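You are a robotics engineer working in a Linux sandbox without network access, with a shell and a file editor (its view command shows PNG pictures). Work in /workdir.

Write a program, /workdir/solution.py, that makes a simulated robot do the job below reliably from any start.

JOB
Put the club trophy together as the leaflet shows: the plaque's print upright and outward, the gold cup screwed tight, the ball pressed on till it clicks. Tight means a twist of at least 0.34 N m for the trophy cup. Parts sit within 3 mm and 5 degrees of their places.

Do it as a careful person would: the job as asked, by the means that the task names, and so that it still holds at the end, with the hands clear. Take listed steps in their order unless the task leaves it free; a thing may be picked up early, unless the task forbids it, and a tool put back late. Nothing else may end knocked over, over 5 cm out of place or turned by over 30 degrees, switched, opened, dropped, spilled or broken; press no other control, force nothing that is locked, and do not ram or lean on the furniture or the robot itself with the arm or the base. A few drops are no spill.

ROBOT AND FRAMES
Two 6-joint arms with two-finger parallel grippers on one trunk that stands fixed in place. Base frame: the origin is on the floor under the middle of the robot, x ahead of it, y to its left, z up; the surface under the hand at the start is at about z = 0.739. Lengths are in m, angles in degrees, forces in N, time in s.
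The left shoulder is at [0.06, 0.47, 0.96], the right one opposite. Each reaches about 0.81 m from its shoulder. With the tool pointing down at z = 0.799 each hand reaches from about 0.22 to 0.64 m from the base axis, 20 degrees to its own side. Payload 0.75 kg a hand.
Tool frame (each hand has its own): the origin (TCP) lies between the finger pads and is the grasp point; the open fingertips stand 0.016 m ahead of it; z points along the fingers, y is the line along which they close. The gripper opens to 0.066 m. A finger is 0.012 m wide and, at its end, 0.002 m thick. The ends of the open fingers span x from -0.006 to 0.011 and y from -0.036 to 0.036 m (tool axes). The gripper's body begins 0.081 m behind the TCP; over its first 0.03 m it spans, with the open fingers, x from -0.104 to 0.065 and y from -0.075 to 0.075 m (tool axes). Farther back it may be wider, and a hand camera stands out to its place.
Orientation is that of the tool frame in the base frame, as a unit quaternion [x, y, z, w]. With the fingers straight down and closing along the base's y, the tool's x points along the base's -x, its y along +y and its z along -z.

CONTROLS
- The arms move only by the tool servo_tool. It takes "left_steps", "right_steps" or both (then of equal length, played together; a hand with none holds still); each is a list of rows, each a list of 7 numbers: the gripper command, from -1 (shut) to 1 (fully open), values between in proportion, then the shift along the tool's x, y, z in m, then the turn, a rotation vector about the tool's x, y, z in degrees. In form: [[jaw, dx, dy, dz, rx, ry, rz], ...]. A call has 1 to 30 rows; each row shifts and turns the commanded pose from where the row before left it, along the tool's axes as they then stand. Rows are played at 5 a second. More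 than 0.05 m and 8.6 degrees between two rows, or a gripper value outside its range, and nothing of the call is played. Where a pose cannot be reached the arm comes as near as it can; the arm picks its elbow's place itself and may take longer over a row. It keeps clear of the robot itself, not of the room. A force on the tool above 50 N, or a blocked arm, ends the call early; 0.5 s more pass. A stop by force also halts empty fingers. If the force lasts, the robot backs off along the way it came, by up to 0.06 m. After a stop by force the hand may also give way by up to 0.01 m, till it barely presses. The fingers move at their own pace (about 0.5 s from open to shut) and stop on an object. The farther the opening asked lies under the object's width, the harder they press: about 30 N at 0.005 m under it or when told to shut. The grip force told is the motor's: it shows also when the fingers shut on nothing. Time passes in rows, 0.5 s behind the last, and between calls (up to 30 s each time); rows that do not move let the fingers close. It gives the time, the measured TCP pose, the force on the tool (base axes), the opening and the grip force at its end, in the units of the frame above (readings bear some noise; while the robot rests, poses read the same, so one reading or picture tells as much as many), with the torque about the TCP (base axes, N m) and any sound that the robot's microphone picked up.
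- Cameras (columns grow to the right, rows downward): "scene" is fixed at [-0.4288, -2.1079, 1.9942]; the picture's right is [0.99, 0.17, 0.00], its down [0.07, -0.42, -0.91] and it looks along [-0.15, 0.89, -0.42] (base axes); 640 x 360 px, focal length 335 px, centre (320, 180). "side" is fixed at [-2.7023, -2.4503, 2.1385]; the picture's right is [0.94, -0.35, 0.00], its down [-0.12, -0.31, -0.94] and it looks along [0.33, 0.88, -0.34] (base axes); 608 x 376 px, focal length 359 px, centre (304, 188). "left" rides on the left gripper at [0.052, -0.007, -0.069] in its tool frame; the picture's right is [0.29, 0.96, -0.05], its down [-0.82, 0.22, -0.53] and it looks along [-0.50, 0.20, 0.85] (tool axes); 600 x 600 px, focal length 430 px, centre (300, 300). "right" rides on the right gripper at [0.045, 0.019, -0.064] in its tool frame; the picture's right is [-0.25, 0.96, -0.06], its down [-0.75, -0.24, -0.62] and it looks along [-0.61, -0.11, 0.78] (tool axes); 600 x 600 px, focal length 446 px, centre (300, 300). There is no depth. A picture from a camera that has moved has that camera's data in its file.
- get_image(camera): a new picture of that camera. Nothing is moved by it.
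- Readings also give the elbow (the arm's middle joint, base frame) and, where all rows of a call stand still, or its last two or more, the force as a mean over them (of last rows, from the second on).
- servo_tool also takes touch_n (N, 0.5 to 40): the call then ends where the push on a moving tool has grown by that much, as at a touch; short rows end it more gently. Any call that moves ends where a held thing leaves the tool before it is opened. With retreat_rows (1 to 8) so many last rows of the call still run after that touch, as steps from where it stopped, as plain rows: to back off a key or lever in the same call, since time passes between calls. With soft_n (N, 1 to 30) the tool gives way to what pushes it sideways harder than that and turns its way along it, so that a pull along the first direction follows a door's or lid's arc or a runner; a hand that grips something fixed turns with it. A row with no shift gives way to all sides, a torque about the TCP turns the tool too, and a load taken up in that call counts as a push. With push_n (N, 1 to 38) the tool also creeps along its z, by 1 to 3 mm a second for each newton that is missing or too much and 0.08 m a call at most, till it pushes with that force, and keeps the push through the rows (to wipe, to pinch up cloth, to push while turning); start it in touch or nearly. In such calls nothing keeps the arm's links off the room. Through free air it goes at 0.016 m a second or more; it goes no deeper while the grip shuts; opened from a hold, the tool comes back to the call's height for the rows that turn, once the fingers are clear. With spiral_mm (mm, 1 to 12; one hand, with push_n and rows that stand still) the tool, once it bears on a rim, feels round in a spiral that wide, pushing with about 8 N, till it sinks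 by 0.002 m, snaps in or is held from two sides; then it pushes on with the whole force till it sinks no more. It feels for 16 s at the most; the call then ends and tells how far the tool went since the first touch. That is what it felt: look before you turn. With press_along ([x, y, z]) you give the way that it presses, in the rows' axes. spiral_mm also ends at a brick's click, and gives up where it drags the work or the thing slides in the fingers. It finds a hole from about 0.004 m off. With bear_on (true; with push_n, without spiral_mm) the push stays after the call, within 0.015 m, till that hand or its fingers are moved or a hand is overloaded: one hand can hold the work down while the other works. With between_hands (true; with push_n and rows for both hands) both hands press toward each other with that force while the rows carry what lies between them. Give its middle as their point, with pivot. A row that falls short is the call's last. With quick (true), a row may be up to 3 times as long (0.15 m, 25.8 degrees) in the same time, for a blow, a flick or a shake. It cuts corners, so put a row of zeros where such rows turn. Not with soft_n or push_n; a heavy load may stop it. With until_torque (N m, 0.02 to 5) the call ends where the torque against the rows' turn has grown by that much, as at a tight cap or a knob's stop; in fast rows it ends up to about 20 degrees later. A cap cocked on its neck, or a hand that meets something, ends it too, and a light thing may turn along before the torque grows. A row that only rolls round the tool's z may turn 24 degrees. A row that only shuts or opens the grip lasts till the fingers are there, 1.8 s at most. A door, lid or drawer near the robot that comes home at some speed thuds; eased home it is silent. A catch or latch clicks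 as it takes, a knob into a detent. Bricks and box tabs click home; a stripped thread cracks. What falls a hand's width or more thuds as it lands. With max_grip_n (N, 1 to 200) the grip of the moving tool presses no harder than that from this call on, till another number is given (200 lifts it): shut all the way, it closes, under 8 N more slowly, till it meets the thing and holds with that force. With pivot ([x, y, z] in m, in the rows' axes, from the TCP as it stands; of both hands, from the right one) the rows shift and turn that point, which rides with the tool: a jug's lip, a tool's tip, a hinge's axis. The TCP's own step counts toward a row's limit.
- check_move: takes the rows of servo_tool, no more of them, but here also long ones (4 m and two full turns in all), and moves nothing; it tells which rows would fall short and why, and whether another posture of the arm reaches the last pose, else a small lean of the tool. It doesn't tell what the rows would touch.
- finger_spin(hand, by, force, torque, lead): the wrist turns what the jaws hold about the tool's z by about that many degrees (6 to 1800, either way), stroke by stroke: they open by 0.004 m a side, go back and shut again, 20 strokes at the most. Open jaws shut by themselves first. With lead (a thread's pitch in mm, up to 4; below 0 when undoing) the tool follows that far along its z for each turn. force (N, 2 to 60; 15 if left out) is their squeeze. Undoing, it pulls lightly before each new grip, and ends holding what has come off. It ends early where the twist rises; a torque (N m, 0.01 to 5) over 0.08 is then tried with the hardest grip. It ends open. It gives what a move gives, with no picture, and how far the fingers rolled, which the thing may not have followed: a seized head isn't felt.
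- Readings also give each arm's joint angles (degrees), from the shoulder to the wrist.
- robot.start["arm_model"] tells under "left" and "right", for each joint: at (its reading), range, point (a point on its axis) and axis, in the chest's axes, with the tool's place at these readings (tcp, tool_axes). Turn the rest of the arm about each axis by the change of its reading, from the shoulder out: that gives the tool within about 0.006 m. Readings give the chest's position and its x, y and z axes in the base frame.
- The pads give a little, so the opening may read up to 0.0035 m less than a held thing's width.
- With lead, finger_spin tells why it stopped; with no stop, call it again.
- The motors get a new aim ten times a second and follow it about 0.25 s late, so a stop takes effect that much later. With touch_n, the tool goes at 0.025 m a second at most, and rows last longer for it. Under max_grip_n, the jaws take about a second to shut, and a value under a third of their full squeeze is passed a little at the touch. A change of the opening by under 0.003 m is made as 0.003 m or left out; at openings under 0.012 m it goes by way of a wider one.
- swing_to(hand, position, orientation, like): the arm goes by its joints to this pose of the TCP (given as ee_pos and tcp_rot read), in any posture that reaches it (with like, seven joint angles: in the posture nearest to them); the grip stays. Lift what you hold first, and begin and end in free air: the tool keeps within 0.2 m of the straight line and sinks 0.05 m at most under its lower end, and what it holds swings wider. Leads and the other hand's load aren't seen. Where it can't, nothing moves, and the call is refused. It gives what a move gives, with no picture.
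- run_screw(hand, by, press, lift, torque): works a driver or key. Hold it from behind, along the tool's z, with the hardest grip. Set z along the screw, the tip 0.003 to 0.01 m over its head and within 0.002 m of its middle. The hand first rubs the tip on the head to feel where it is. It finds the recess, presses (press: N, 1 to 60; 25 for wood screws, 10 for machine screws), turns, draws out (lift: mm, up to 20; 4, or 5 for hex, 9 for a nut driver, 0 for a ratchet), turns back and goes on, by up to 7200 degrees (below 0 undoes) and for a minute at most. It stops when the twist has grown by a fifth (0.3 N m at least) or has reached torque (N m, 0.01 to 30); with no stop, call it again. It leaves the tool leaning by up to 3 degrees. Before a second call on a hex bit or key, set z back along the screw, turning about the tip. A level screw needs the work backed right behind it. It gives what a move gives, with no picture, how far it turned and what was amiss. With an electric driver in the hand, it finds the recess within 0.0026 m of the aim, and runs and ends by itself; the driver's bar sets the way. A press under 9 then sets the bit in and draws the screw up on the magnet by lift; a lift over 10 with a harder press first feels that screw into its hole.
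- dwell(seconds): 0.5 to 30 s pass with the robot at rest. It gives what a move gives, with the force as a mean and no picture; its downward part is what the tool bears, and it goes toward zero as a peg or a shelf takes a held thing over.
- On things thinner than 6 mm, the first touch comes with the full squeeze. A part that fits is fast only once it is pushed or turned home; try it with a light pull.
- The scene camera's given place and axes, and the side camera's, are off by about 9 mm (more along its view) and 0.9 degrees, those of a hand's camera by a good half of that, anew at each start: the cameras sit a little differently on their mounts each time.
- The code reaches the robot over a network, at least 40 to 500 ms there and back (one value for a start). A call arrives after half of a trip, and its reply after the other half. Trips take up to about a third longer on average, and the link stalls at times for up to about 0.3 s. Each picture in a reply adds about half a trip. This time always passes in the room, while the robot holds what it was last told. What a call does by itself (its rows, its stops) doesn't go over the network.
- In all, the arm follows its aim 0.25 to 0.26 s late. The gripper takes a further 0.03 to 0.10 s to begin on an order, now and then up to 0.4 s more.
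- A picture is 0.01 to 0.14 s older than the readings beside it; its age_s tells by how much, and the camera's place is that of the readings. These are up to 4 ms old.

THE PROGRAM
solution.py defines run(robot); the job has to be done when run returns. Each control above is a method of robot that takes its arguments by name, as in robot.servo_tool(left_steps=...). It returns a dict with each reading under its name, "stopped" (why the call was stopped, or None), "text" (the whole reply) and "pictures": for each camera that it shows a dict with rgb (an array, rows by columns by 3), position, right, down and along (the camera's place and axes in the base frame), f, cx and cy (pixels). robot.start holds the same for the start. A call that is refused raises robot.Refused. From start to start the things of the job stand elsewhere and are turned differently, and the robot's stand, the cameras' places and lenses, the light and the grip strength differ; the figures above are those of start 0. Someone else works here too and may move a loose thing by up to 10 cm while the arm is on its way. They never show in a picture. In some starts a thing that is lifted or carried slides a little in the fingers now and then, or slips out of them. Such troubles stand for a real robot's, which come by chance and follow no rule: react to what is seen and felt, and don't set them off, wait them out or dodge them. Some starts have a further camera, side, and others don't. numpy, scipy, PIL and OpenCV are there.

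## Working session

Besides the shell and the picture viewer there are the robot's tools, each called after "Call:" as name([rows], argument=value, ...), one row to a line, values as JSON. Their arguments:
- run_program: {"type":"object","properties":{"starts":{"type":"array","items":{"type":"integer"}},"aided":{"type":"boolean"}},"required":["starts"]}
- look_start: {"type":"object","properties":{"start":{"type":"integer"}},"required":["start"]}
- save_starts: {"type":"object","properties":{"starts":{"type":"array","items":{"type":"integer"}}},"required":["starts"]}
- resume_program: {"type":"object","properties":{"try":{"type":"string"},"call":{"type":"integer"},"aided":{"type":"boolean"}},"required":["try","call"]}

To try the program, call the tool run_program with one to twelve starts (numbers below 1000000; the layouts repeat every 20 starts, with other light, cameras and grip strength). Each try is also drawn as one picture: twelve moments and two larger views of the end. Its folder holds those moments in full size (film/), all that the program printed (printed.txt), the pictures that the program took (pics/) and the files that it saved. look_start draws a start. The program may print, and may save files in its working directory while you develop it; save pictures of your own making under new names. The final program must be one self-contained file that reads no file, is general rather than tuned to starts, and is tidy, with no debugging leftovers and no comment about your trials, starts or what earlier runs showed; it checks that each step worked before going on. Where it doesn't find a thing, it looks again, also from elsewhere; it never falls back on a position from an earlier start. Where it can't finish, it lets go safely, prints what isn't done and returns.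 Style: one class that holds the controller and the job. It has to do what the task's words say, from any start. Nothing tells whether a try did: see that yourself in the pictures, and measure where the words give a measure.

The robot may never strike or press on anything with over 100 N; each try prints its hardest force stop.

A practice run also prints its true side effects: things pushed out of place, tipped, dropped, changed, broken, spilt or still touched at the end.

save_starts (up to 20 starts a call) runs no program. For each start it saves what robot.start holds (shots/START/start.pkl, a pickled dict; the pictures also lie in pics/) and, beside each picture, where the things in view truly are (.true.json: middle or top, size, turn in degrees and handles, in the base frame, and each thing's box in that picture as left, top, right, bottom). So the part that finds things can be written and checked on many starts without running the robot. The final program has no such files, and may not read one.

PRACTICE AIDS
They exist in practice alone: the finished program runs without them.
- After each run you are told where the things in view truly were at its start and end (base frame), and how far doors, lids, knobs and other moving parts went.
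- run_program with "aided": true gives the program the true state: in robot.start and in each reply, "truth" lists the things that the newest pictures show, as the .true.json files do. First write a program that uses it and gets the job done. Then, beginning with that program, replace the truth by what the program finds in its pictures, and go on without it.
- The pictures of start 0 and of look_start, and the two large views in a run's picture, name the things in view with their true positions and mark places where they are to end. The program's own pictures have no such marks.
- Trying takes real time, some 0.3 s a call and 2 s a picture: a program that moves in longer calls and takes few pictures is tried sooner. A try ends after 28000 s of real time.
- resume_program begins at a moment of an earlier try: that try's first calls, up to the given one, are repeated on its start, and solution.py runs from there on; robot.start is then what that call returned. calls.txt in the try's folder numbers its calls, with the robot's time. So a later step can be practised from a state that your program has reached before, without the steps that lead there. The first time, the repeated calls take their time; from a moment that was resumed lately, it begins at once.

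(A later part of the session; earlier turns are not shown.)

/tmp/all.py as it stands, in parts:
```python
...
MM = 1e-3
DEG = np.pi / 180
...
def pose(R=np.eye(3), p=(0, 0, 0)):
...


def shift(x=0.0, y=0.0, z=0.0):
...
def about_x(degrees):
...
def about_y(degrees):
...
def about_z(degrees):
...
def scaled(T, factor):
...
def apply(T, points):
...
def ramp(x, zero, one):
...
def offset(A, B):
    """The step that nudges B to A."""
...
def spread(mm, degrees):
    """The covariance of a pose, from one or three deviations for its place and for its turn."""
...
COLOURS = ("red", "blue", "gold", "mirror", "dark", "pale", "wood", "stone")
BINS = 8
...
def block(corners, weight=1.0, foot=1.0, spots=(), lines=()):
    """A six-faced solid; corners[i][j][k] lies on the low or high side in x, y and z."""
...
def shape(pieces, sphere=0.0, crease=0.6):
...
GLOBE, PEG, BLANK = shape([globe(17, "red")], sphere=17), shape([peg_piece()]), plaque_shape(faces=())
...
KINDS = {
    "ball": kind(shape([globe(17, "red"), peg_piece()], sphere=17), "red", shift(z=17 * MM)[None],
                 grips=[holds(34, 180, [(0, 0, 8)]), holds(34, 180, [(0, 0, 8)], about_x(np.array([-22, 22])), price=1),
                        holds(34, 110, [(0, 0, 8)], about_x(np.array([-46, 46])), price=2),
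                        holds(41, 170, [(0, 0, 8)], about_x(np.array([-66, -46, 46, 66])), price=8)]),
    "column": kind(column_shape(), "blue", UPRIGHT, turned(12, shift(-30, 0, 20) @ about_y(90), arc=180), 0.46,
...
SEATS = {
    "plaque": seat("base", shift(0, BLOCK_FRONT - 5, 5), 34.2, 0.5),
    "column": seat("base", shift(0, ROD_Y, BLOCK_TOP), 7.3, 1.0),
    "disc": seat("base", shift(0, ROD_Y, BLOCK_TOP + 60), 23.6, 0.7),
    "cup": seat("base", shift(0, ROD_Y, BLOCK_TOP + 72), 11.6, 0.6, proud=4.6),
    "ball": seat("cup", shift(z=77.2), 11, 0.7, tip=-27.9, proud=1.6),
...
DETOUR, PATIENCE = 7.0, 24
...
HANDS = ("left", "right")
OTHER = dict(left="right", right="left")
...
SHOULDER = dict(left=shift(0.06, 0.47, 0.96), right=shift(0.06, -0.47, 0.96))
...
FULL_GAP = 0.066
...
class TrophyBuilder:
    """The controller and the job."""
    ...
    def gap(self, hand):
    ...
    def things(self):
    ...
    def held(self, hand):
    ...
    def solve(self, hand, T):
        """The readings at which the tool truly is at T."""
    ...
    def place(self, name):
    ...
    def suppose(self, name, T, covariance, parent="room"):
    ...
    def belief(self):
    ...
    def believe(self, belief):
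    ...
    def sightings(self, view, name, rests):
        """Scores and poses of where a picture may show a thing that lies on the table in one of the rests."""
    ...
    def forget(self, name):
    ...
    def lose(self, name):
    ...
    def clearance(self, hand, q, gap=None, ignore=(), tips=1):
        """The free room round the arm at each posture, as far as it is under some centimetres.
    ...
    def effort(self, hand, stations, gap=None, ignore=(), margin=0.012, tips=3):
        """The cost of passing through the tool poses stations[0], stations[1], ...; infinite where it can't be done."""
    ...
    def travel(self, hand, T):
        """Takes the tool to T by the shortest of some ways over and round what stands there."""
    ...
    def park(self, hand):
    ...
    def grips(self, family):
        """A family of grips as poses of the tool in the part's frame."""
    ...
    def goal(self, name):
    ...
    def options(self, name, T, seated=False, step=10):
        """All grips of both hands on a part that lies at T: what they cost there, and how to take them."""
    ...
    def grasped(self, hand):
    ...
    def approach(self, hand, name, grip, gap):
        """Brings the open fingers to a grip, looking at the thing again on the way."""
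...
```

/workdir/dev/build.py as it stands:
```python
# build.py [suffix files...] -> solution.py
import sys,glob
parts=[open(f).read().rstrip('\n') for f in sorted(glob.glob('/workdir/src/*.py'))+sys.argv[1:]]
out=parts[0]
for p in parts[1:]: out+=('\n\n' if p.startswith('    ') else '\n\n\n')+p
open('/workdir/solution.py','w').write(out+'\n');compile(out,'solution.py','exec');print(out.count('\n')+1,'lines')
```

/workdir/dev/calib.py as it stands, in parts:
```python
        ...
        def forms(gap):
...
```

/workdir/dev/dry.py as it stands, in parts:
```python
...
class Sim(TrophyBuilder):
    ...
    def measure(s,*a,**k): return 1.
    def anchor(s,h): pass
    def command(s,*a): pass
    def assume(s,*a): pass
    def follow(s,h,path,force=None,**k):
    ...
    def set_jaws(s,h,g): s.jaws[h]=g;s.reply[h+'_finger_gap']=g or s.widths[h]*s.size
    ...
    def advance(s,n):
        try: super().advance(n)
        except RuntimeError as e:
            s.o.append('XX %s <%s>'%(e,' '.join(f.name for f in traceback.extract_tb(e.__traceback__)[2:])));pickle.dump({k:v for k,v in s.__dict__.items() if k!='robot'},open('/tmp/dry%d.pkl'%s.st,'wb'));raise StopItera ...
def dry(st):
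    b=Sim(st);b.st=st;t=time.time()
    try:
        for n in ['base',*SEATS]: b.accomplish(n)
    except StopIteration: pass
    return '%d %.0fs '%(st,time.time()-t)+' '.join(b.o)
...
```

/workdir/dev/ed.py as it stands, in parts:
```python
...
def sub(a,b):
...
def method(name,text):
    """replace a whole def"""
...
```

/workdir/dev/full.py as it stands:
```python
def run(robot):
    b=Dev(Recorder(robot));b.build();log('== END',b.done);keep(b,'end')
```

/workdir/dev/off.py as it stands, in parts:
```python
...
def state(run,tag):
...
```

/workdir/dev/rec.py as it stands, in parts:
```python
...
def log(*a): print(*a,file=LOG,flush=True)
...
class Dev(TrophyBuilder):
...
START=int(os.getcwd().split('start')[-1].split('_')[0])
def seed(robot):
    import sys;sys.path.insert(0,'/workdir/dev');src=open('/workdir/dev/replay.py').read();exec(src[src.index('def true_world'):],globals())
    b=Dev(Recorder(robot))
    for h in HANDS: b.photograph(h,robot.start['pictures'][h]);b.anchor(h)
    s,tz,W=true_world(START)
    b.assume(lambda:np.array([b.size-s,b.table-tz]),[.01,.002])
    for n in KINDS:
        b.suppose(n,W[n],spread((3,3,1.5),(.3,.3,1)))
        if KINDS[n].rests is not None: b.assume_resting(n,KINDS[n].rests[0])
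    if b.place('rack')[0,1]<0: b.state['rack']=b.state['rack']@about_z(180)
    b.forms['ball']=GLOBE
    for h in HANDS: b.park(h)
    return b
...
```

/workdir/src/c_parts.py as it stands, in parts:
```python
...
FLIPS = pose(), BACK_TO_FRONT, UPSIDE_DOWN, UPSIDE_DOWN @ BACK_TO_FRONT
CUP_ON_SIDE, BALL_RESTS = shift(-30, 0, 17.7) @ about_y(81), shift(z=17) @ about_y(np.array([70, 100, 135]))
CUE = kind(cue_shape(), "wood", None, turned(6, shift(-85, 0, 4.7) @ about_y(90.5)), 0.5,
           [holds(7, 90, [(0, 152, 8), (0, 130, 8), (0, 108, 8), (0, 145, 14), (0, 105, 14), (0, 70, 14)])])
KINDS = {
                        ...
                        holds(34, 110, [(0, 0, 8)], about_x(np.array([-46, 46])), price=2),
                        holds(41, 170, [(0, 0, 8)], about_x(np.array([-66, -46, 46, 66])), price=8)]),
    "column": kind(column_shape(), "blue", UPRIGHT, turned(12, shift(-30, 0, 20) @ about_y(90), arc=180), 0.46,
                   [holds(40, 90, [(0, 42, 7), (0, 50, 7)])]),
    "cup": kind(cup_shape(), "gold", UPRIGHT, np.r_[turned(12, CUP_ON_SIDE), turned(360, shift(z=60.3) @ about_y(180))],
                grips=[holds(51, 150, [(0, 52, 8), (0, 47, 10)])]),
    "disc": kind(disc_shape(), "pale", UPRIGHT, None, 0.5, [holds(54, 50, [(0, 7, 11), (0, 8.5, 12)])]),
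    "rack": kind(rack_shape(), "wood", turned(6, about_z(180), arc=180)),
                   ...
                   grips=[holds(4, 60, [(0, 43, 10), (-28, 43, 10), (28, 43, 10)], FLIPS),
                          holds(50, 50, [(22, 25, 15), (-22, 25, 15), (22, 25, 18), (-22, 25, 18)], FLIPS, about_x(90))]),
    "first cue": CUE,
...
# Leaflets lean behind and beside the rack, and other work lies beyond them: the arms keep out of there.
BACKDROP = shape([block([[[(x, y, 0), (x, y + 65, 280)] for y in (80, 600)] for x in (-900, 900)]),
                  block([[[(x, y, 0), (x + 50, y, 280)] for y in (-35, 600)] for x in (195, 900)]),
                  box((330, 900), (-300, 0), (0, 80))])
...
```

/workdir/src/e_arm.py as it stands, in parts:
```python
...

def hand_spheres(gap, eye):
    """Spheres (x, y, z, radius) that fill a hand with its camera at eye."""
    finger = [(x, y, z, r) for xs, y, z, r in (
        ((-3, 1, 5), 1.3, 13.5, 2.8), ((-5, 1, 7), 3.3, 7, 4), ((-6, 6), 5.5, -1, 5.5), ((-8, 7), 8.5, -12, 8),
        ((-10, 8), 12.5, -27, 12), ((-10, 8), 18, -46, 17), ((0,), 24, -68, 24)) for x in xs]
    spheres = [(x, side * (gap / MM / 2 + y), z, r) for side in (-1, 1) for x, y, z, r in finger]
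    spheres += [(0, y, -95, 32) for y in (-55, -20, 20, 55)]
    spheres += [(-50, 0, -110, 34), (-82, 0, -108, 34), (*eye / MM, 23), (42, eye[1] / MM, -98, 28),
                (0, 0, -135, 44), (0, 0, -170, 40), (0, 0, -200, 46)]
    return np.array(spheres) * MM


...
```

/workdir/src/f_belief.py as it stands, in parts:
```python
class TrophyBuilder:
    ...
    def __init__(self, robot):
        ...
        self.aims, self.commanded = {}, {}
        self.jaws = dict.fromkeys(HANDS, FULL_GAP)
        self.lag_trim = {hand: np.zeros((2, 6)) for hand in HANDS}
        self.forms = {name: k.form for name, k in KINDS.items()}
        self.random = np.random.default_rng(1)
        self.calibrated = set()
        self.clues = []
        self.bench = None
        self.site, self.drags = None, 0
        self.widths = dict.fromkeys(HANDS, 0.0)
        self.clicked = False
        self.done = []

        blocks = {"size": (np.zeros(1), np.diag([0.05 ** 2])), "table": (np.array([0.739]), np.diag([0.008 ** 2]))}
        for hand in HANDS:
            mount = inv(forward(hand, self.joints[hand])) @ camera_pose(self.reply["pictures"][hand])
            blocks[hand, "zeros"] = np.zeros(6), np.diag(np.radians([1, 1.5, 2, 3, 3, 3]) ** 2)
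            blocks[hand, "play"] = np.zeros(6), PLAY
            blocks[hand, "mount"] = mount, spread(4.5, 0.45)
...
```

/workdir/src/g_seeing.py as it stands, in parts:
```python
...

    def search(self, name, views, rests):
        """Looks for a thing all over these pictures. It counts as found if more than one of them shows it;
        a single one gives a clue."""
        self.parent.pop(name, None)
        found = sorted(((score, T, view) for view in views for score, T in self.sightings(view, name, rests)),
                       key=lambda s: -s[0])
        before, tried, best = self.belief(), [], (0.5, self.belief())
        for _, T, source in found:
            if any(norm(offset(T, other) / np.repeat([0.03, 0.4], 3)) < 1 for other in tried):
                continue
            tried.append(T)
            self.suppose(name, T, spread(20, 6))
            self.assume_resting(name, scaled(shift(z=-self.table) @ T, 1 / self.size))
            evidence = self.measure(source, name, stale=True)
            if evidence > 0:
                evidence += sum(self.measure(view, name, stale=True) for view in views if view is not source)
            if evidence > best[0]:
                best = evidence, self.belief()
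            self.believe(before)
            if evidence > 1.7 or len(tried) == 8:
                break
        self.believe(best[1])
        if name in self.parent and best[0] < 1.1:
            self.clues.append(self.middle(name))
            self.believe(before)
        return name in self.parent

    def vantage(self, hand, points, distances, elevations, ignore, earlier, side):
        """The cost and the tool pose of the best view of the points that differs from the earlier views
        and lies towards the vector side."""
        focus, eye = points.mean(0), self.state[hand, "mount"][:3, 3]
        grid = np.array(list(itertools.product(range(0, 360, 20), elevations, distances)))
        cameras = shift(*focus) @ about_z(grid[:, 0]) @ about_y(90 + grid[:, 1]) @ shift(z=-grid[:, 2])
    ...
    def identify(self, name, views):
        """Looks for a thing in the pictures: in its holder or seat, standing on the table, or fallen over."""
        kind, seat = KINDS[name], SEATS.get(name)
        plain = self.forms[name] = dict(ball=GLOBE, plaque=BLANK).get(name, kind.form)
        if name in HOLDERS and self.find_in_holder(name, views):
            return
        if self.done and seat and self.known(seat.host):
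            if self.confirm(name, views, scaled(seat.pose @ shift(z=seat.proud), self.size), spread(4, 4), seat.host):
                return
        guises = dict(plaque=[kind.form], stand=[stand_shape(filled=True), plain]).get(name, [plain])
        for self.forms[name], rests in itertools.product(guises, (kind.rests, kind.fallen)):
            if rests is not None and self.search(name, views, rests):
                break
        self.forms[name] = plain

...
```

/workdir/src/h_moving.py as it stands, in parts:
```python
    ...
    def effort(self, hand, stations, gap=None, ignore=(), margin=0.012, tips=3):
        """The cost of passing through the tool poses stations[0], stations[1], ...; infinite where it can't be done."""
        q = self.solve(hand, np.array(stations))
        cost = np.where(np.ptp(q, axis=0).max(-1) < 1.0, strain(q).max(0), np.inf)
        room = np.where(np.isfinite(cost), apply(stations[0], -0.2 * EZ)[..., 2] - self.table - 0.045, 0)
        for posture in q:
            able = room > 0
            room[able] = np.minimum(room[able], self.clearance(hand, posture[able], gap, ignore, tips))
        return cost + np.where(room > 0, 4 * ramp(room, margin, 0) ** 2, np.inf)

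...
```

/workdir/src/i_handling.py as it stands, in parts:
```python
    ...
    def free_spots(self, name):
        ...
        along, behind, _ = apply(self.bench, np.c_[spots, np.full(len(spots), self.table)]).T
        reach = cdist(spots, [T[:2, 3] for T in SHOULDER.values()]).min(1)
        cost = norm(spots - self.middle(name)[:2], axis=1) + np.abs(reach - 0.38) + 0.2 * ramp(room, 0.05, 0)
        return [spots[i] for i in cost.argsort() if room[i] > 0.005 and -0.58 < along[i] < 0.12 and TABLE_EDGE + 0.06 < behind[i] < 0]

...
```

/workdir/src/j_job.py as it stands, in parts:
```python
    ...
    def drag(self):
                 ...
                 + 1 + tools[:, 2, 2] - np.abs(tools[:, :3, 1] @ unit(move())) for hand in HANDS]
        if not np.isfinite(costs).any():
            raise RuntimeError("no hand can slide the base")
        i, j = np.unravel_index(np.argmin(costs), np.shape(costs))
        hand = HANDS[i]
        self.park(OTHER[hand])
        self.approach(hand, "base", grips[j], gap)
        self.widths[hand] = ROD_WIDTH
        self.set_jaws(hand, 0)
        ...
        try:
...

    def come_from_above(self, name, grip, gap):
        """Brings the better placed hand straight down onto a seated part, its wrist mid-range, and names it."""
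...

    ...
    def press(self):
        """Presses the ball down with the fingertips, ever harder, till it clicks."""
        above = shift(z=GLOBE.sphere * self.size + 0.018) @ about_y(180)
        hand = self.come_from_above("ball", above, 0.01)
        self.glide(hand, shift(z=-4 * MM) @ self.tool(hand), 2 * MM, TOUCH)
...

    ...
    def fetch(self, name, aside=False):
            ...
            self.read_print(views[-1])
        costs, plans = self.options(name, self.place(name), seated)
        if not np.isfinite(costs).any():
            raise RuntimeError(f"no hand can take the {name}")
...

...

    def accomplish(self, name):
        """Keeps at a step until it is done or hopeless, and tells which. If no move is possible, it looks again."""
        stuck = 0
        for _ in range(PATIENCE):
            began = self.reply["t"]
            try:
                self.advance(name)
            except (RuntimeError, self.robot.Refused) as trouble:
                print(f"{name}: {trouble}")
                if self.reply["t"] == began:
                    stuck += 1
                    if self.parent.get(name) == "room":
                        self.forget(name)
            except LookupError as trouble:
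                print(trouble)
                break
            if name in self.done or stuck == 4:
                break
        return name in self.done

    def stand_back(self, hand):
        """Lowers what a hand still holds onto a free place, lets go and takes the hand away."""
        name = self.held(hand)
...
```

View /tmp/m.png

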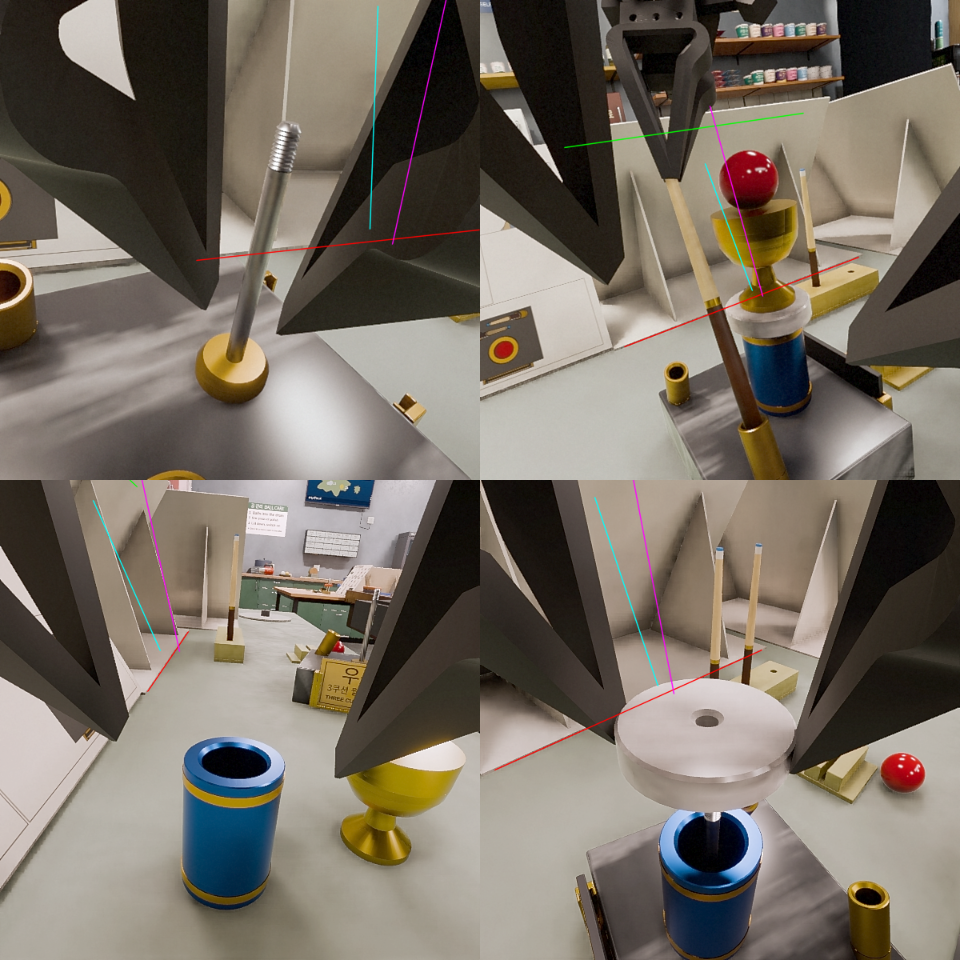

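```bash
cd /workdir && grep -h "" /dev/null; grep -H "left the tool\|thud" runs/0*/log.txt | cut -c1-170 | tail -20; sed -n '/^83 == pick/,/^105/p' runs/024_start14/log.txt | cut -c1-170 | tail -14; python dev/pics.py 024_start14 3 400 89 93 95 2>&1 | tail -1; grep -n "get_image" runs/024_start14/calls.txt | awk -F: '$1>84 && $1<100' | tr '\n' ' '
```

```text
runs/012_start14/log.txt:  >> 125 servo_tool stopped in row 16 (left hand): the held thing left the tool; the commanded pose is now the measured one ['stopped in row 16 (
runs/012_start14/log.txt:126 XX insert RuntimeError('the left arm stopped: stopped in row 16 (left hand): the held thing left the tool; the commanded pose is now the meas
runs/012_start14/log.txt:the left arm stopped: stopped in row 16 (left hand): the held thing left the tool; the commanded pose is now the measured one
runs/012_start14/log.txt:  >> 142 servo_tool stopped in row 6 (left hand): the held thing left the tool; the commanded pose is now the measured one ['stopped in row 6 (le
runs/012_start14/log.txt:143 XX insert RuntimeError('the left arm stopped: stopped in row 6 (left hand): the held thing left the tool; the commanded pose is now the measu
runs/012_start14/log.txt:the left arm stopped: stopped in row 6 (left hand): the held thing left the tool; the commanded pose is now the measured one
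runs/013_start19/log.txt:  >> 82 servo_tool stopped in row 8 (left hand): the held thing left the tool; the commanded pose is now the measured one ['stopped in row 8 (lef
runs/013_start19/log.txt:83 XX pick RuntimeError('the left arm stopped: stopped in row 8 (left hand): the held thing left the tool; the commanded pose is now the measured
runs/019_start0/log.txt:  >> 112 servo_tool ['heard: thud']
runs/019_start0/log.txt:  >> 113 servo_tool ['heard: thud']
runs/020_start0/log.txt:  >> 906 servo_tool ['heard: thud, thud']
runs/020_start11/log.txt:  >> 398 servo_tool ['stopped in row 19 (right hand): the held thing left the tool; the commanded pose is now the measured one']
runs/023_start19/log.txt:  >> 129 servo_tool ['stopped in row 8 (left hand): the held thing left the tool; the commanded pose is now the measured one']
runs/024_start14/log.txt:  >> 96 servo_tool ['stopped in row 20 (left hand): the held thing left the tool; the commanded pose is now the measured one']
83 == pick column left cost 0.1 tilt 10 [-0. -0. 39.] at [236. 314. 769.] up 1.00 t 206 cpu 64
87 look left  col(1.0 s0.69 d1.4) 
88  glide [-0.9 -0.6 -0.1 | -0.1 0.0 -0.2] F [1.0, 0.4, 3.2] gap 52.1 
89 look left  col(1.0 s0.69 d0.1) 
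90  settle 1 [-0.9 0.5 -2.8 | -0.0 0.0 0.3] -> [0.1 0.7 -0.3 | -0.0 0.2 -0.1]
91  glide [-1.1 -0.6 -0.5 | -0.0 0.3 -0.0] F [0.8, -0.6, 2.5] gap 52.1 
92  settle 1 [-1.1 0.5 -1.3 | -0.0 -0.3 0.0] -> [0.8 0.7 -0.0 | -0.2 0.0 -0.0]
94  glide [1.3 -0.4 -0.5 | 0.0 -0.1 0.1] F [-0.1, 0.6, -5.5] gap 37.0 [21.8 361.2 0.5 | -0.2 -0.3 0.0]
95 look left  col(-1.0 s0.45 d0.0) column [21.8 361.2 0.5 | -0.2 -0.3 0.0]
95 == insert left column t 234 cpu 65
  >> 96 servo_tool ['stopped in row 20 (left hand): the held thing left the tool; the commanded pose is now the measured one']
98 XX insert RuntimeError("the column isn't where it was") < travel follow command lose
105 == identify column t 254 cpu 67
KeyError: 93
87:87 222.8 s get_image 89:89 225.1 s get_image 95:95 234.3 s get_image 
```

```bash
cd /workdir && python dev/pics.py 024_start14 3 400 89 95 100 -f 2>&1 | tail -1; sed -n '/^39[0-9] /p;/^40[0-9] /p' runs/020_start11/log.txt | cut -c1-150; sed -n '/^12[6-9] /p;/^13[0-9] /p' runs/023_start19/log.txt | cut -c1-150
```

```text
KeyError: 100
390  glide [0.2 -0.9 0.8 | -0.0 0.4 -0.1] F [0.7, -0.7, 1.6] gap 46.7 
391 look right  bal(0.8 s0.76 d0.9) 
392  settle 1 [-0.5 -0.5 -3.6 | -0.3 1.5 1.2] -> [0.8 -0.7 -0.2 | -0.4 1.2 0.3]
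393  glide [-0.5 -0.2 0.5 | -0.1 0.1 0.2] F [2.4, 0.4, 2.1] gap 46.7 
394  settle 1 [0.2 0.5 -2.5 | -0.1 0.2 -0.2] -> [-0.8 -0.9 -0.3 | -0.2 0.2 0.5]
396  glide [-2.2 -0.9 -1.9 | -0.2 0.7 0.3] F [-1.4, -0.1, -5.0] gap 32.9 [-445.6 -4.2 -134.7 | 41.2 -33.4 0.0]
397 look right  bal(0.7 s0.79 d0.6) ball [-445.3 -3.8 -134.2 | 41.1 -33.4 0.0]
397 == put_down right ball t 762 cpu 112
400 XX put_down RuntimeError("the ball isn't where it was") < travel follow command lose
407 == identify ball t 786 cpu 115
407 == found? ball room [ 239. -423.  757.] [0. 0. 1.]
407 == find_peg t 786 cpu 115
409 look right  bal(1.0 s0.88 d0.7) 
127  glide [-0.5 -0.4 -1.2 | 0.1 0.2 -0.3] F [-0.2, 0.1, -3.5] gap 55.1 [-36.3 -195.9 -65.8 | -0.0 -0.2 0.0]
128 look left  dis(0.9 s0.75 d2.7) disc [-35.6 -194.3 -68.0 | 1.3 -0.3 0.0]
128 == insert left disc t 319 cpu 77
131 XX insert RuntimeError("the disc isn't where it was") < travel follow command lose
138 == identify disc t 341 cpu 78
138 == found? disc room [369. 102. 747.] [ 0. -0.  1.]
138 == pick disc left cost 0.0 tilt 10 [-0.  0.  9.] at [369. 102. 747.] up 1.00 t 341 cpu 79
```

```bash
cd /workdir && python dev/pics.py 024_start14 2 400 89 95 -f 2>&1 | tail -1; ls -la /tmp/m.png
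```

```text
-rw-r--r-- 1 agent agent 485903 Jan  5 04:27 /tmp/m.png
```

View /tmp/m.png

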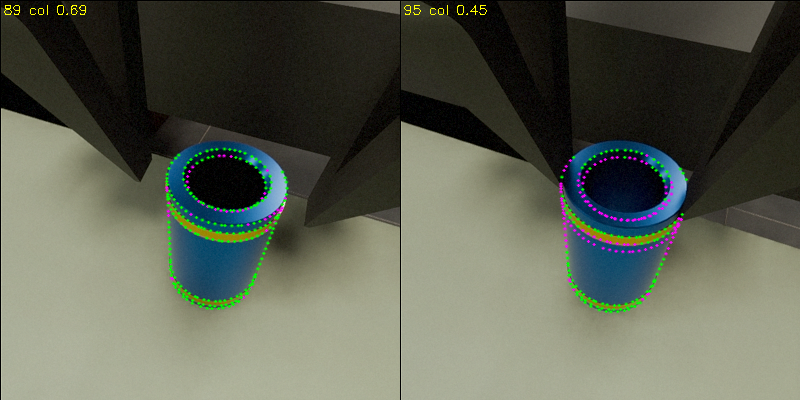

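```bash
cd /workdir && cat > /tmp/e1.py <<'EOF'
exec(open('/workdir/dev/ed.py').read())
sub('''for y in (80, 600)] for x in (-900, 900)]),
''','''for y in (80, 600)] for x in (-900, -240)]),
                  block([[[(x, y, 0), (x, y + 85, 280)] for y in (92, 600)] for x in (-240, 900)]),
''')
# squeeze
sub('''        self.site, self.drags = None, 0
''','''        self.site, self.drags = None, 0
        self.daring = 0.0
''')
sub('''            room[able] = np.minimum(room[able], self.clearance(hand, posture[able], gap, ignore, tips))''',
'''            room[able] = np.minimum(room[able], self.daring + self.clearance(hand, posture[able], gap, ignore, tips))''')
method('accomplish','''
    def accomplish(self, name):
        """Keeps at a step until it is done or hopeless, and tells which. If no move is possible, it looks again
        and gives up some of the room that it keeps round the arms."""
        self.daring = 0.0
        for _ in range(PATIENCE):
            began = self.reply["t"]
            try:
                self.advance(name)
            except (RuntimeError, self.robot.Refused) as trouble:
                print(f"{name}: {trouble}")
                if self.reply["t"] == began:
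                    self.daring += 3 * MM
                    if self.parent.get(name) == "room":
                        self.forget(name)
            except LookupError as trouble:
                print(trouble)
                break
            if name in self.done or self.daring > 13 * MM:
                break
        return name in self.done
''')
sub('''        reach = cdist(spots, [T[:2, 3] for T in SHOULDER.values()]).min(1)
''','''        reach = cdist(spots, [SHOULDER[hand][:2, 3] for hand in HANDS if self.held(OTHER[hand]) != name]).min(1)
''')
sub('''        costs, plans = self.options(name, self.place(name), seated)
''','''        if name == "column" and self.place(name)[2, 2] < 0.5 and not seated:
            ends = self.state[name] @ scaled(COLUMN_ENDS, self.size)
            self.state[name] = min(ends, key=lambda T: self.options(name, T)[0].min() - T[2, 2])
        costs, plans = self.options(name, self.place(name), seated)
''')
sub('''CUP_ON_SIDE, BALL_RESTS =''','''COLUMN_ENDS = np.array([pose(), shift(z=61 * MM) @ about_y(180)])
CUP_ON_SIDE, BALL_RESTS =''')
method('come_from_above','''
    def come_from_above(self, name, grips, gap):
        """Brings the better placed hand down onto a seated part, as upright as it can and its wrist mid-range, and names it."""
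        seat = pose(self.goal(name)[:3, :3], self.place(name)[:3, 3])
        tools = (seat @ about_z(np.arange(0, 360, 5))[:, None] @ grips).reshape(-1, 4, 4)
        costs = [self.effort(hand, [tools, tools @ shift(z=-0.055)], gap, (name, OTHER[hand]))
                 + 0.1 * np.abs(np.nan_to_num(self.solve(hand, tools)[:, 5])) + 12 * norm(tools[:, :2, 2], axis=1)
                 + 10 * norm((seat - SHOULDER[hand])[:2, 3]) for hand in HANDS]
        hand, best = cheapest(costs, f"no hand can get over the {name}")
        self.park(OTHER[hand])
        self.approach(hand, name, inv(self.place(name)) @ tools[best], gap)
        return hand
''')
sub('''        above = shift(z=GLOBE.sphere * self.size + 0.018) @ about_y(180)
''','''        above = about_y(np.array([0, -8, 8, -15, 15])) @ shift(z=GLOBE.sphere * self.size + 0.018) @ about_y(180)
''')
sub('''        if not np.isfinite(costs).any():
            raise RuntimeError("no hand can slide the base")
        i, j = np.unravel_index(np.argmin(costs), np.shape(costs))
        hand = HANDS[i]
        self.park(OTHER[hand])
        self.approach(hand, "base", grips[j], gap)
''','''        hand, best = cheapest(costs, "no hand can slide the base")
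        self.park(OTHER[hand])
        self.approach(hand, "base", grips[best], gap)
''')
sub('''def hand_spheres(gap, eye):''','''def cheapest(costs, complaint):
    """The hand and the index of the least cost, from a row of costs for each hand."""
    if not np.isfinite(costs).any():
        raise RuntimeError(complaint)
    row, index = np.unravel_index(np.argmin(costs), np.shape(costs))
    return HANDS[row], index


def hand_spheres(gap, eye):''')
EOF
python /tmp/e1.py && python dev/build.py dev/rec.py dev/full.py && head -20 dev/replay.py && python dev/dry.py 1001 1010 1044 1087 1007 1021 1031 1034 1036 1056 1057 1110 1115 1119 1000 | cut -c1-220
```

```text
2090 lines
# offline helpers: load the sources, replay a run's replies
import glob,pickle,sys,time,os
os.environ['OMP_NUM_THREADS']=os.environ['OPENBLAS_NUM_THREADS']='1'
sys.path.insert(0,'/workdir/dev')
_src='\n\n'.join(open(f).read() for f in sorted(glob.glob('/workdir/src/*.py')));open('/tmp/all.py','w').write(_src)
exec(compile(_src,'/tmp/all.py','exec'))
cv2.setNumThreads(1)
np.set_printoptions(precision=2,suppress=True,linewidth=220)
def replies(run):
    d=f'/workdir/runs/{run}';f=open(d+'/replies.pkl','rb');pics=iter(sorted((p for p in glob.glob(d+'/pics/*.png') if '/000_' not in p),key=lambda p:int(p.split('/')[-1].split('_')[0])))
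    while True:
        try: name,kw,r=pickle.load(f)
        except EOFError: return
        for c,p in r['pictures'].items(): p['rgb']=cv2.imread(d+f'/pics/000_{c}.png' if name=='start' else next(pics))[...,::-1].copy()
        yield name,kw,r
def overlay(view,fit,size=400,pad=14,text=''):
    px,_,_=imaged(view,fit.samples,fit.pose);c=(px.min(0)+px.max(0))/2;r=(px.max(0)-px.min(0)).max()/2+pad;k=size/2/r
    M=np.array([[-k,0,size/2+k*c[0]],[0,-k,size/2+k*c[1]]]);im=cv2.warpAffine(view.rgb,M,(size,size),flags=cv2.INTER_CUBIC)
    for q,s in zip(px@M[:,:2].T+M[:,2],fit.supports): cv2.circle(im,tuple(np.round(q*8).astype(int)),8,(0,255,0) if s>.4 else (255,0,255),-1,cv2.LINE_AA,3)
    cv2.putText(im,text+' %.2f '%fit.support+' '.join('%s%.1f'%(a[:2],b) for a,b in fit.colours.items()),(3,14),0,.45,(255,255,0))
1001 7s drag119[ 0.31 -0.05] pla:r0.0 >1.1 col:l0.0 >0.1 XX no hand can take the disc <fetch>
1010 5s pla:r2.9 >2.2 col:l0.1 >0.1 XX no hand can take the disc <fetch>
1044 8s drag62[ 0.31 -0.05] pla:r0.5 >1.6 col:l0.0 >0.0 XX no hand can take the disc <fetch>
1087 2s col:r0.0 DOWN dis:r0.0 DOWN XX there is no place to set the disc down <put_down put_down relay>
1007 30s drag144[ 0.37 -0.05] pla:r0.0 >2.0 col:l0.1 >0.1 dis:l0.1 >0.1 cup:l0.1 >0.1 peg0.5 bal:r4.0 DOWN bal:r0.1 >1.0 fir:r0.1 >0.1 sec:r0.0 >0.0
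1021 29s drag244[ 0.39 -0.07] pla:r0.0 >1.2 col:l0.1 >0.1 dis:l0.1 >0.3 cup:l0.1 >0.1 peg0.5 bal:r102.6 DOWN bal:r0.2 >0.5 fir:r0.0 >0.1 sec:r0.0 >0.0
1031 11s drag70[0.31 0.03] pla:r0.0 >0.9 col:l0.0 >0.0 dis:l0.2 >0.1 cup:l0.1 >0.1 peg-0.4 XX no hand can take the ball <fetch>
1034 14s drag35[0.29 0.05] pla:r0.9 >0.5 col:l0.0 >0.0 dis:r0.0 >0.0 cup:l0.0 >0.0 peg0.5 XX no hand can take the ball <fetch>
1036 12s drag60[0.38 0.06] pla:r0.0 >1.3 col:l0.0 >0.0 dis:l0.0 >0.0 cup:l0.0 >0.0 peg-0.4 XX no hand can take the ball <fetch>
1056 26s drag84[ 0.34 -0.06] pla:r0.0 >0.6 col:l0.1 >0.1 dis:l0.1 >0.1 cup:l0.1 >0.1 peg-0.4 bal:r3.1 DOWN bal:r0.2 >0.2 fir:r0.1 >0.4 sec:r0.0 >0.0
1057 11s drag92[ 0.38 -0.08] pla:r0.0 >1.6 col:r0.0 >0.0 dis:l0.1 >0.1 cup:l0.1 >0.1 peg-0.4 XX no hand can take the ball <fetch>
1110 14s cup:l0.1 DOWN drag117[ 0.41 -0.1 ] pla:r0.0 >1.1 col:l0.2 >0.2 dis:r0.0 >0.0 cup:l0.2 >0.2 peg0.5 XX no hand can take the ball <fetch>
1115 23s col:l0.0 DOWN drag156[ 0.38 -0.02] pla:r0.0 >1.8 col:l0.0 >0.2 dis:l0.0 >0.0 cup:l0.1 >0.1 peg0.5 bal:r0.1 >3.2 fir:r0.0 >0.1 sec:r0.2 >0.3
1119 11s drag49[ 0.37 -0.07] pla:r0.0 >0.9 col:l0.1 >0.3 dis:r0.1 >0.1 cup:l0.1 >0.1 peg0.5 XX no hand can take the ball <fetch>
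1000 14s drag46[0.36 0.05] pla:r0.0 >1.3 col:l0.0 >0.0 dis:l0.0 >0.0 cup:l0.0 >0.0 peg-0.4 XX no hand can take the ball <fetch>
```

```bash
cd /workdir && python - <<'EOF'
s=open('dev/dry.py').read()
s=s.replace("""            s.o.append('XX %s <%s>'""","""            if s.daring<.011 and len(s.o)<40: s.o.append('x');raise
            s.o.append('XX %s <%s>'""").replace("    def anchor(s,h): pass\n","    def anchor(s,h): pass\n    def forget(s,n): pass\n").replace("def dry(st):\n","def dry(st):\n    sys.stdout=open('/dev/null','w')\n")
open('dev/dry.py','w').write(s)
EOF
python dev/dry.py 1001 1010 1044 1087 1031 1034 1036 1057 1110 1119 1000 | sed 's/drag.*peg/../' | cut -c1-220;  python /tmp/why.py 1031 1034 1036 1057 1110 1119 1000
```

```text
1001 22s ..0.5 bal:r0.6 >3.1 fir:r0.0 >0.1 sec:r0.0 >0.0
1010 32s pla:r2.9 >2.2 col:l0.1 >0.1 x x x dis:r3.2 >0.1 cup:l0.1 >0.1 peg0.5 bal:r1.2 DOWN bal:r0.2 >2.7 fir:r0.1 >0.3 sec:r0.0 >0.0
1044 12s ..-0.4 x x x x x XX no hand can take the ball <fetch>
1087 23s col:r0.0 DOWN dis:r0.0 DOWN x DOWN ..0.5 bal:r0.2 >3.4 fir:r0.1 >0.1 sec:r0.0 >0.0
1031 19s ..-0.4 x x x x x bal:r4.4 >0.9 fir:r0.0 >0.1 sec:r0.2 >1.1
1034 29s ..0.5 x x x bal:r4.0 DOWN bal:l0.3 >0.8 fir:r0.0 >0.1 sec:r0.4 >1.4
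1036 22s ..-0.4 x x x x bal:r5.6 DOWN bal:r0.2 >0.1 fir:r0.1 >0.5 sec:r0.4 >4.0
1057 17s ..-0.4 x x x bal:r6.1 >0.5 fir:r0.0 >0.1 sec:r0.1 >0.0
1110 28s cup:l0.1 DOWN ..0.5 x x x x bal:r3.9 DOWN bal:r0.2 >0.1 fir:r0.0 >0.1 sec:r0.0 >0.0
1119 25s ..0.5 x x x x bal:r3.7 DOWN bal:r0.4 >0.2 fir:r0.0 >0.1 sec:r0.1 >0.0
1000 21s ..-0.4 x x x x x bal:r3.1 >0.5 fir:l0.8 >0.2 sec:r0.1 >0.2
1031 ball [ 0.5  -0.1   0.75] best -6.9 right z[ 0.01  0.53 -0.85] short -6.9 -rack -6.6 -first cue 5.6 -base -6.9 -back 4.0
1034 ball [ 0.43 -0.21  0.76] best -4.9 right z[ 0.13 -0.61 -0.78] short 0.3 -rack -2.8 -first cue 7.0 -base -4.9 -back 9.3
1036 ball [ 0.6  -0.12  0.75] best -7.3 right z[ 0.06  0.43 -0.9 ] short -7.3 -rack -7.3 -first cue 7.4 -base -7.3 -back -7.3
1057 ball [ 0.59 -0.32  0.75] best -2.5 right z[ 0.03 -0.5  -0.87] short -2.5 -rack -2.5 -first cue 8.0 -base -2.5 -back 8.1
1110 ball [ 0.58 -0.31  0.76] best -6.7 right z[ 0.02  0.15 -0.99] short -6.0 -rack 1.6 -first cue 8.0 -base -6.7 -back 5.6
1119 ball [ 0.56 -0.27  0.76] best -4.6 right z[ 0.06 -0.59 -0.81] short -4.6 -rack -4.6 -first cue 4.2 -base -4.6 -back 7.4
1000 ball [ 0.56 -0.13  0.75] best -9.3 right z[ 0.77 -0.35 -0.54] short -9.3 -rack -1.9 -first cue 4.8 -base -9.3 -back -3.6
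```

```bash
cd /workdir && cat > /tmp/e2.py <<'EOF'
exec(open('/workdir/dev/ed.py').read())
sub('''- self.table - 0.045, 0)
        for posture in q:
            able = room > 0
            room[able] = np.minimum(room[able], self.daring + self.clearance(hand, posture[able], gap, ignore, tips))
        return cost + np.where(room > 0, 4 * ramp(room, margin, 0) ** 2, np.inf)''','''- self.table - 0.045, -1)
        for posture in q:
            able = room > -self.daring
            room[able] = np.minimum(room[able], self.clearance(hand, posture[able], gap, ignore, tips))
        return cost + np.where(room > -self.daring, 4 * ramp(room, margin, -self.daring) ** 2, np.inf)''')
method('assume_resting','''
    def assume_resting(self, name, rest, loosely=False):
        """Takes in that a thing lies on the table as in rest, whatever its place and heading, unless it clearly doesn't."""
        def miss():
            T, middle = self.place(name), self.forms[name].middle
            return np.r_[self.middle(name)[2] - self.table - apply(rest, middle)[2] * self.size, T[:2, :3] @ rest[2, :3]]

        standing = rest[2, 2] > 0.99
        lean = dict(ball=90, plaque=2).get(name, 0.15 if standing else 2) * DEG
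        deviations = np.array([(2 if name == "plaque" and standing else 0.4) * MM, lean, lean])
        if (np.abs(miss()) < deviations + (3 * MM, 4 * DEG, 4 * DEG)).all():
            self.assume(miss, deviations + loosely * np.array([12 * MM, 12 * DEG, 12 * DEG]))
''')
method('search','''
    def search(self, name, views, rests):
        """Looks for a thing all over these pictures. It counts as found if more than one of them shows it;
        a single one gives a clue. Once the work has begun, a part may lie on or lean against something."""
        self.parent.pop(name, None)
        found = sorted(((score, T, view) for view in views for score, T in self.sightings(view, name, rests)),
                       key=lambda s: -s[0])
        astray = self.site is not None and name in SEATS
        before, tried, best = self.belief(), [], (0.5, self.belief())
        for _, T, source in found:
            if any(norm(offset(T, other) / np.repeat([0.03, 0.4], 3)) < 1 for other in tried):
                continue
            tried.append(T)
            rest = scaled(shift(z=-self.table) @ T, 1 / self.size)
            self.suppose(name, T, spread(20, 12 if astray else 6))
            self.assume_resting(name, rest, loosely=astray)
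            evidence = self.measure(source, name, stale=True)
            if evidence > 0:
                evidence += sum(self.measure(view, name, stale=True) for view in views if view is not source)
            if astray and rests is not KINDS[name].tumbled:
                self.assume_resting(name, rest)
            if evidence > best[0]:
                best = evidence, self.belief()
            self.believe(before)
            if evidence > 1.7 or len(tried) == 8:
                break
        self.believe(best[1])
        if name in self.parent and best[0] < 1.1:
            self.clues.append(self.middle(name))
            self.believe(before)
        return name in self.parent
''')
method('kind','''
def kind(form, colours, rests=None, fallen=None, support=0.55, grips=(), tumbles=0):
    """One of the colours shows on the thing, and a true fit reaches support. rests and fallen are its poses on a table;
    so many tumbles stand for all the ways in which it may come to lie on other things."""
    turns = pose(Rotation.random(tumbles + 1, np.random.default_rng(0)).as_matrix()) @ shift(*-form.middle)
    return Record(form=form, colours=[BINS + COLOURS.index(c) for c in colours.split()], rests=rests, fallen=fallen,
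                  tumbled=shift(z=np.linspace(0.025, 0.06, tumbles + 1)) @ turns, support=support, grips=grips)
''')
sub('(0, 105, 14), (0, 70, 14)])])','(0, 105, 14), (0, 70, 14)])], 500)')
sub('about_x(np.array([-66, -46, 46, 66])), price=8)]),','about_x(np.array([-66, -46, 46, 66])), price=8)], tumbles=3),')
sub('[(0, 42, 7), (0, 50, 7)])]),','[(0, 42, 7), (0, 50, 7)])], 150),')
sub('[(0, 52, 8), (0, 47, 10)])]),','[(0, 52, 8), (0, 47, 10)])], tumbles=300),')
sub('[(0, 7, 11), (0, 8.5, 12)])]),','[(0, 7, 11), (0, 8.5, 12)])], 150),')
sub('FLIPS, about_x(90))]),','FLIPS, about_x(90))],\n                   tumbles=700),')
sub('''        for self.forms[name], rests in itertools.product(guises, (kind.rests, kind.fallen)):
''','''        postures = kind.rests, kind.fallen, kind.tumbled if self.done and seat else None
        for rests, self.forms[name] in itertools.product(postures, guises):
''')
EOF
python /tmp/e2.py && cat > dev/drop.py <<'EOF'
# practice only: let go of each part once in mid-carry
_g=np.random.default_rng(START);DROPS=set(globals().get('ONLY',SEATS))
def _travel(s,hand,T):
    n=s.held(hand)
    if n not in DROPS or not s.done: return TrophyBuilder.travel(s,hand,T)
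    DROPS.discard(n)
    def follow(h,path,force=None):
        del s.follow
        k=max(int(len(path)*_g.uniform(.1,.9)),1);s.follow(h,path[:k]);p=s.middle(n)
        s.set_jaws(h,min(s.gap(h)+.008,FULL_GAP));s.set_jaws(h,0)
        log(s.robot.n,'== DROP',n,p.round(3)*1e3,'gap %.1f'%(s.gap(h)/MM))
        if not s.grasped(h): s.lose(n)
        s.follow(h,path[k-1:])
    s.follow=follow
    try: TrophyBuilder.travel(s,hand,T)
    finally: s.__dict__.pop('follow',None)
Dev.travel=_travel
EOF
python dev/build.py dev/rec.py dev/drop.py dev/full.py; cp -r src /tmp/src_026; python dev/dry.py 14 0 | cut -c1-200
```

```text
2120 lines
14 33s drag45[ 0.32 -0.04] pla:r0.0 >1.5 col:l0.0 >0.0 dis:l0.0 >0.0 cup:l0.0 >0.0 peg0.5 bal:r1.8 DOWN bal:r2.5 >2.7 fir:r0.1 >0.4 sec:r0.0 >0.0
0 20s peg-0.4 bal:r0.0 DOWN drag174[ 0.39 -0.08] pla:r0.0 >1.9 col:l0.1 >0.1 dis:l0.1 >0.1 cup:l0.1 >0.1 bal:r0.1 >0.2 fir:r0.0 >0.1 sec:r0.1 >0.0
```

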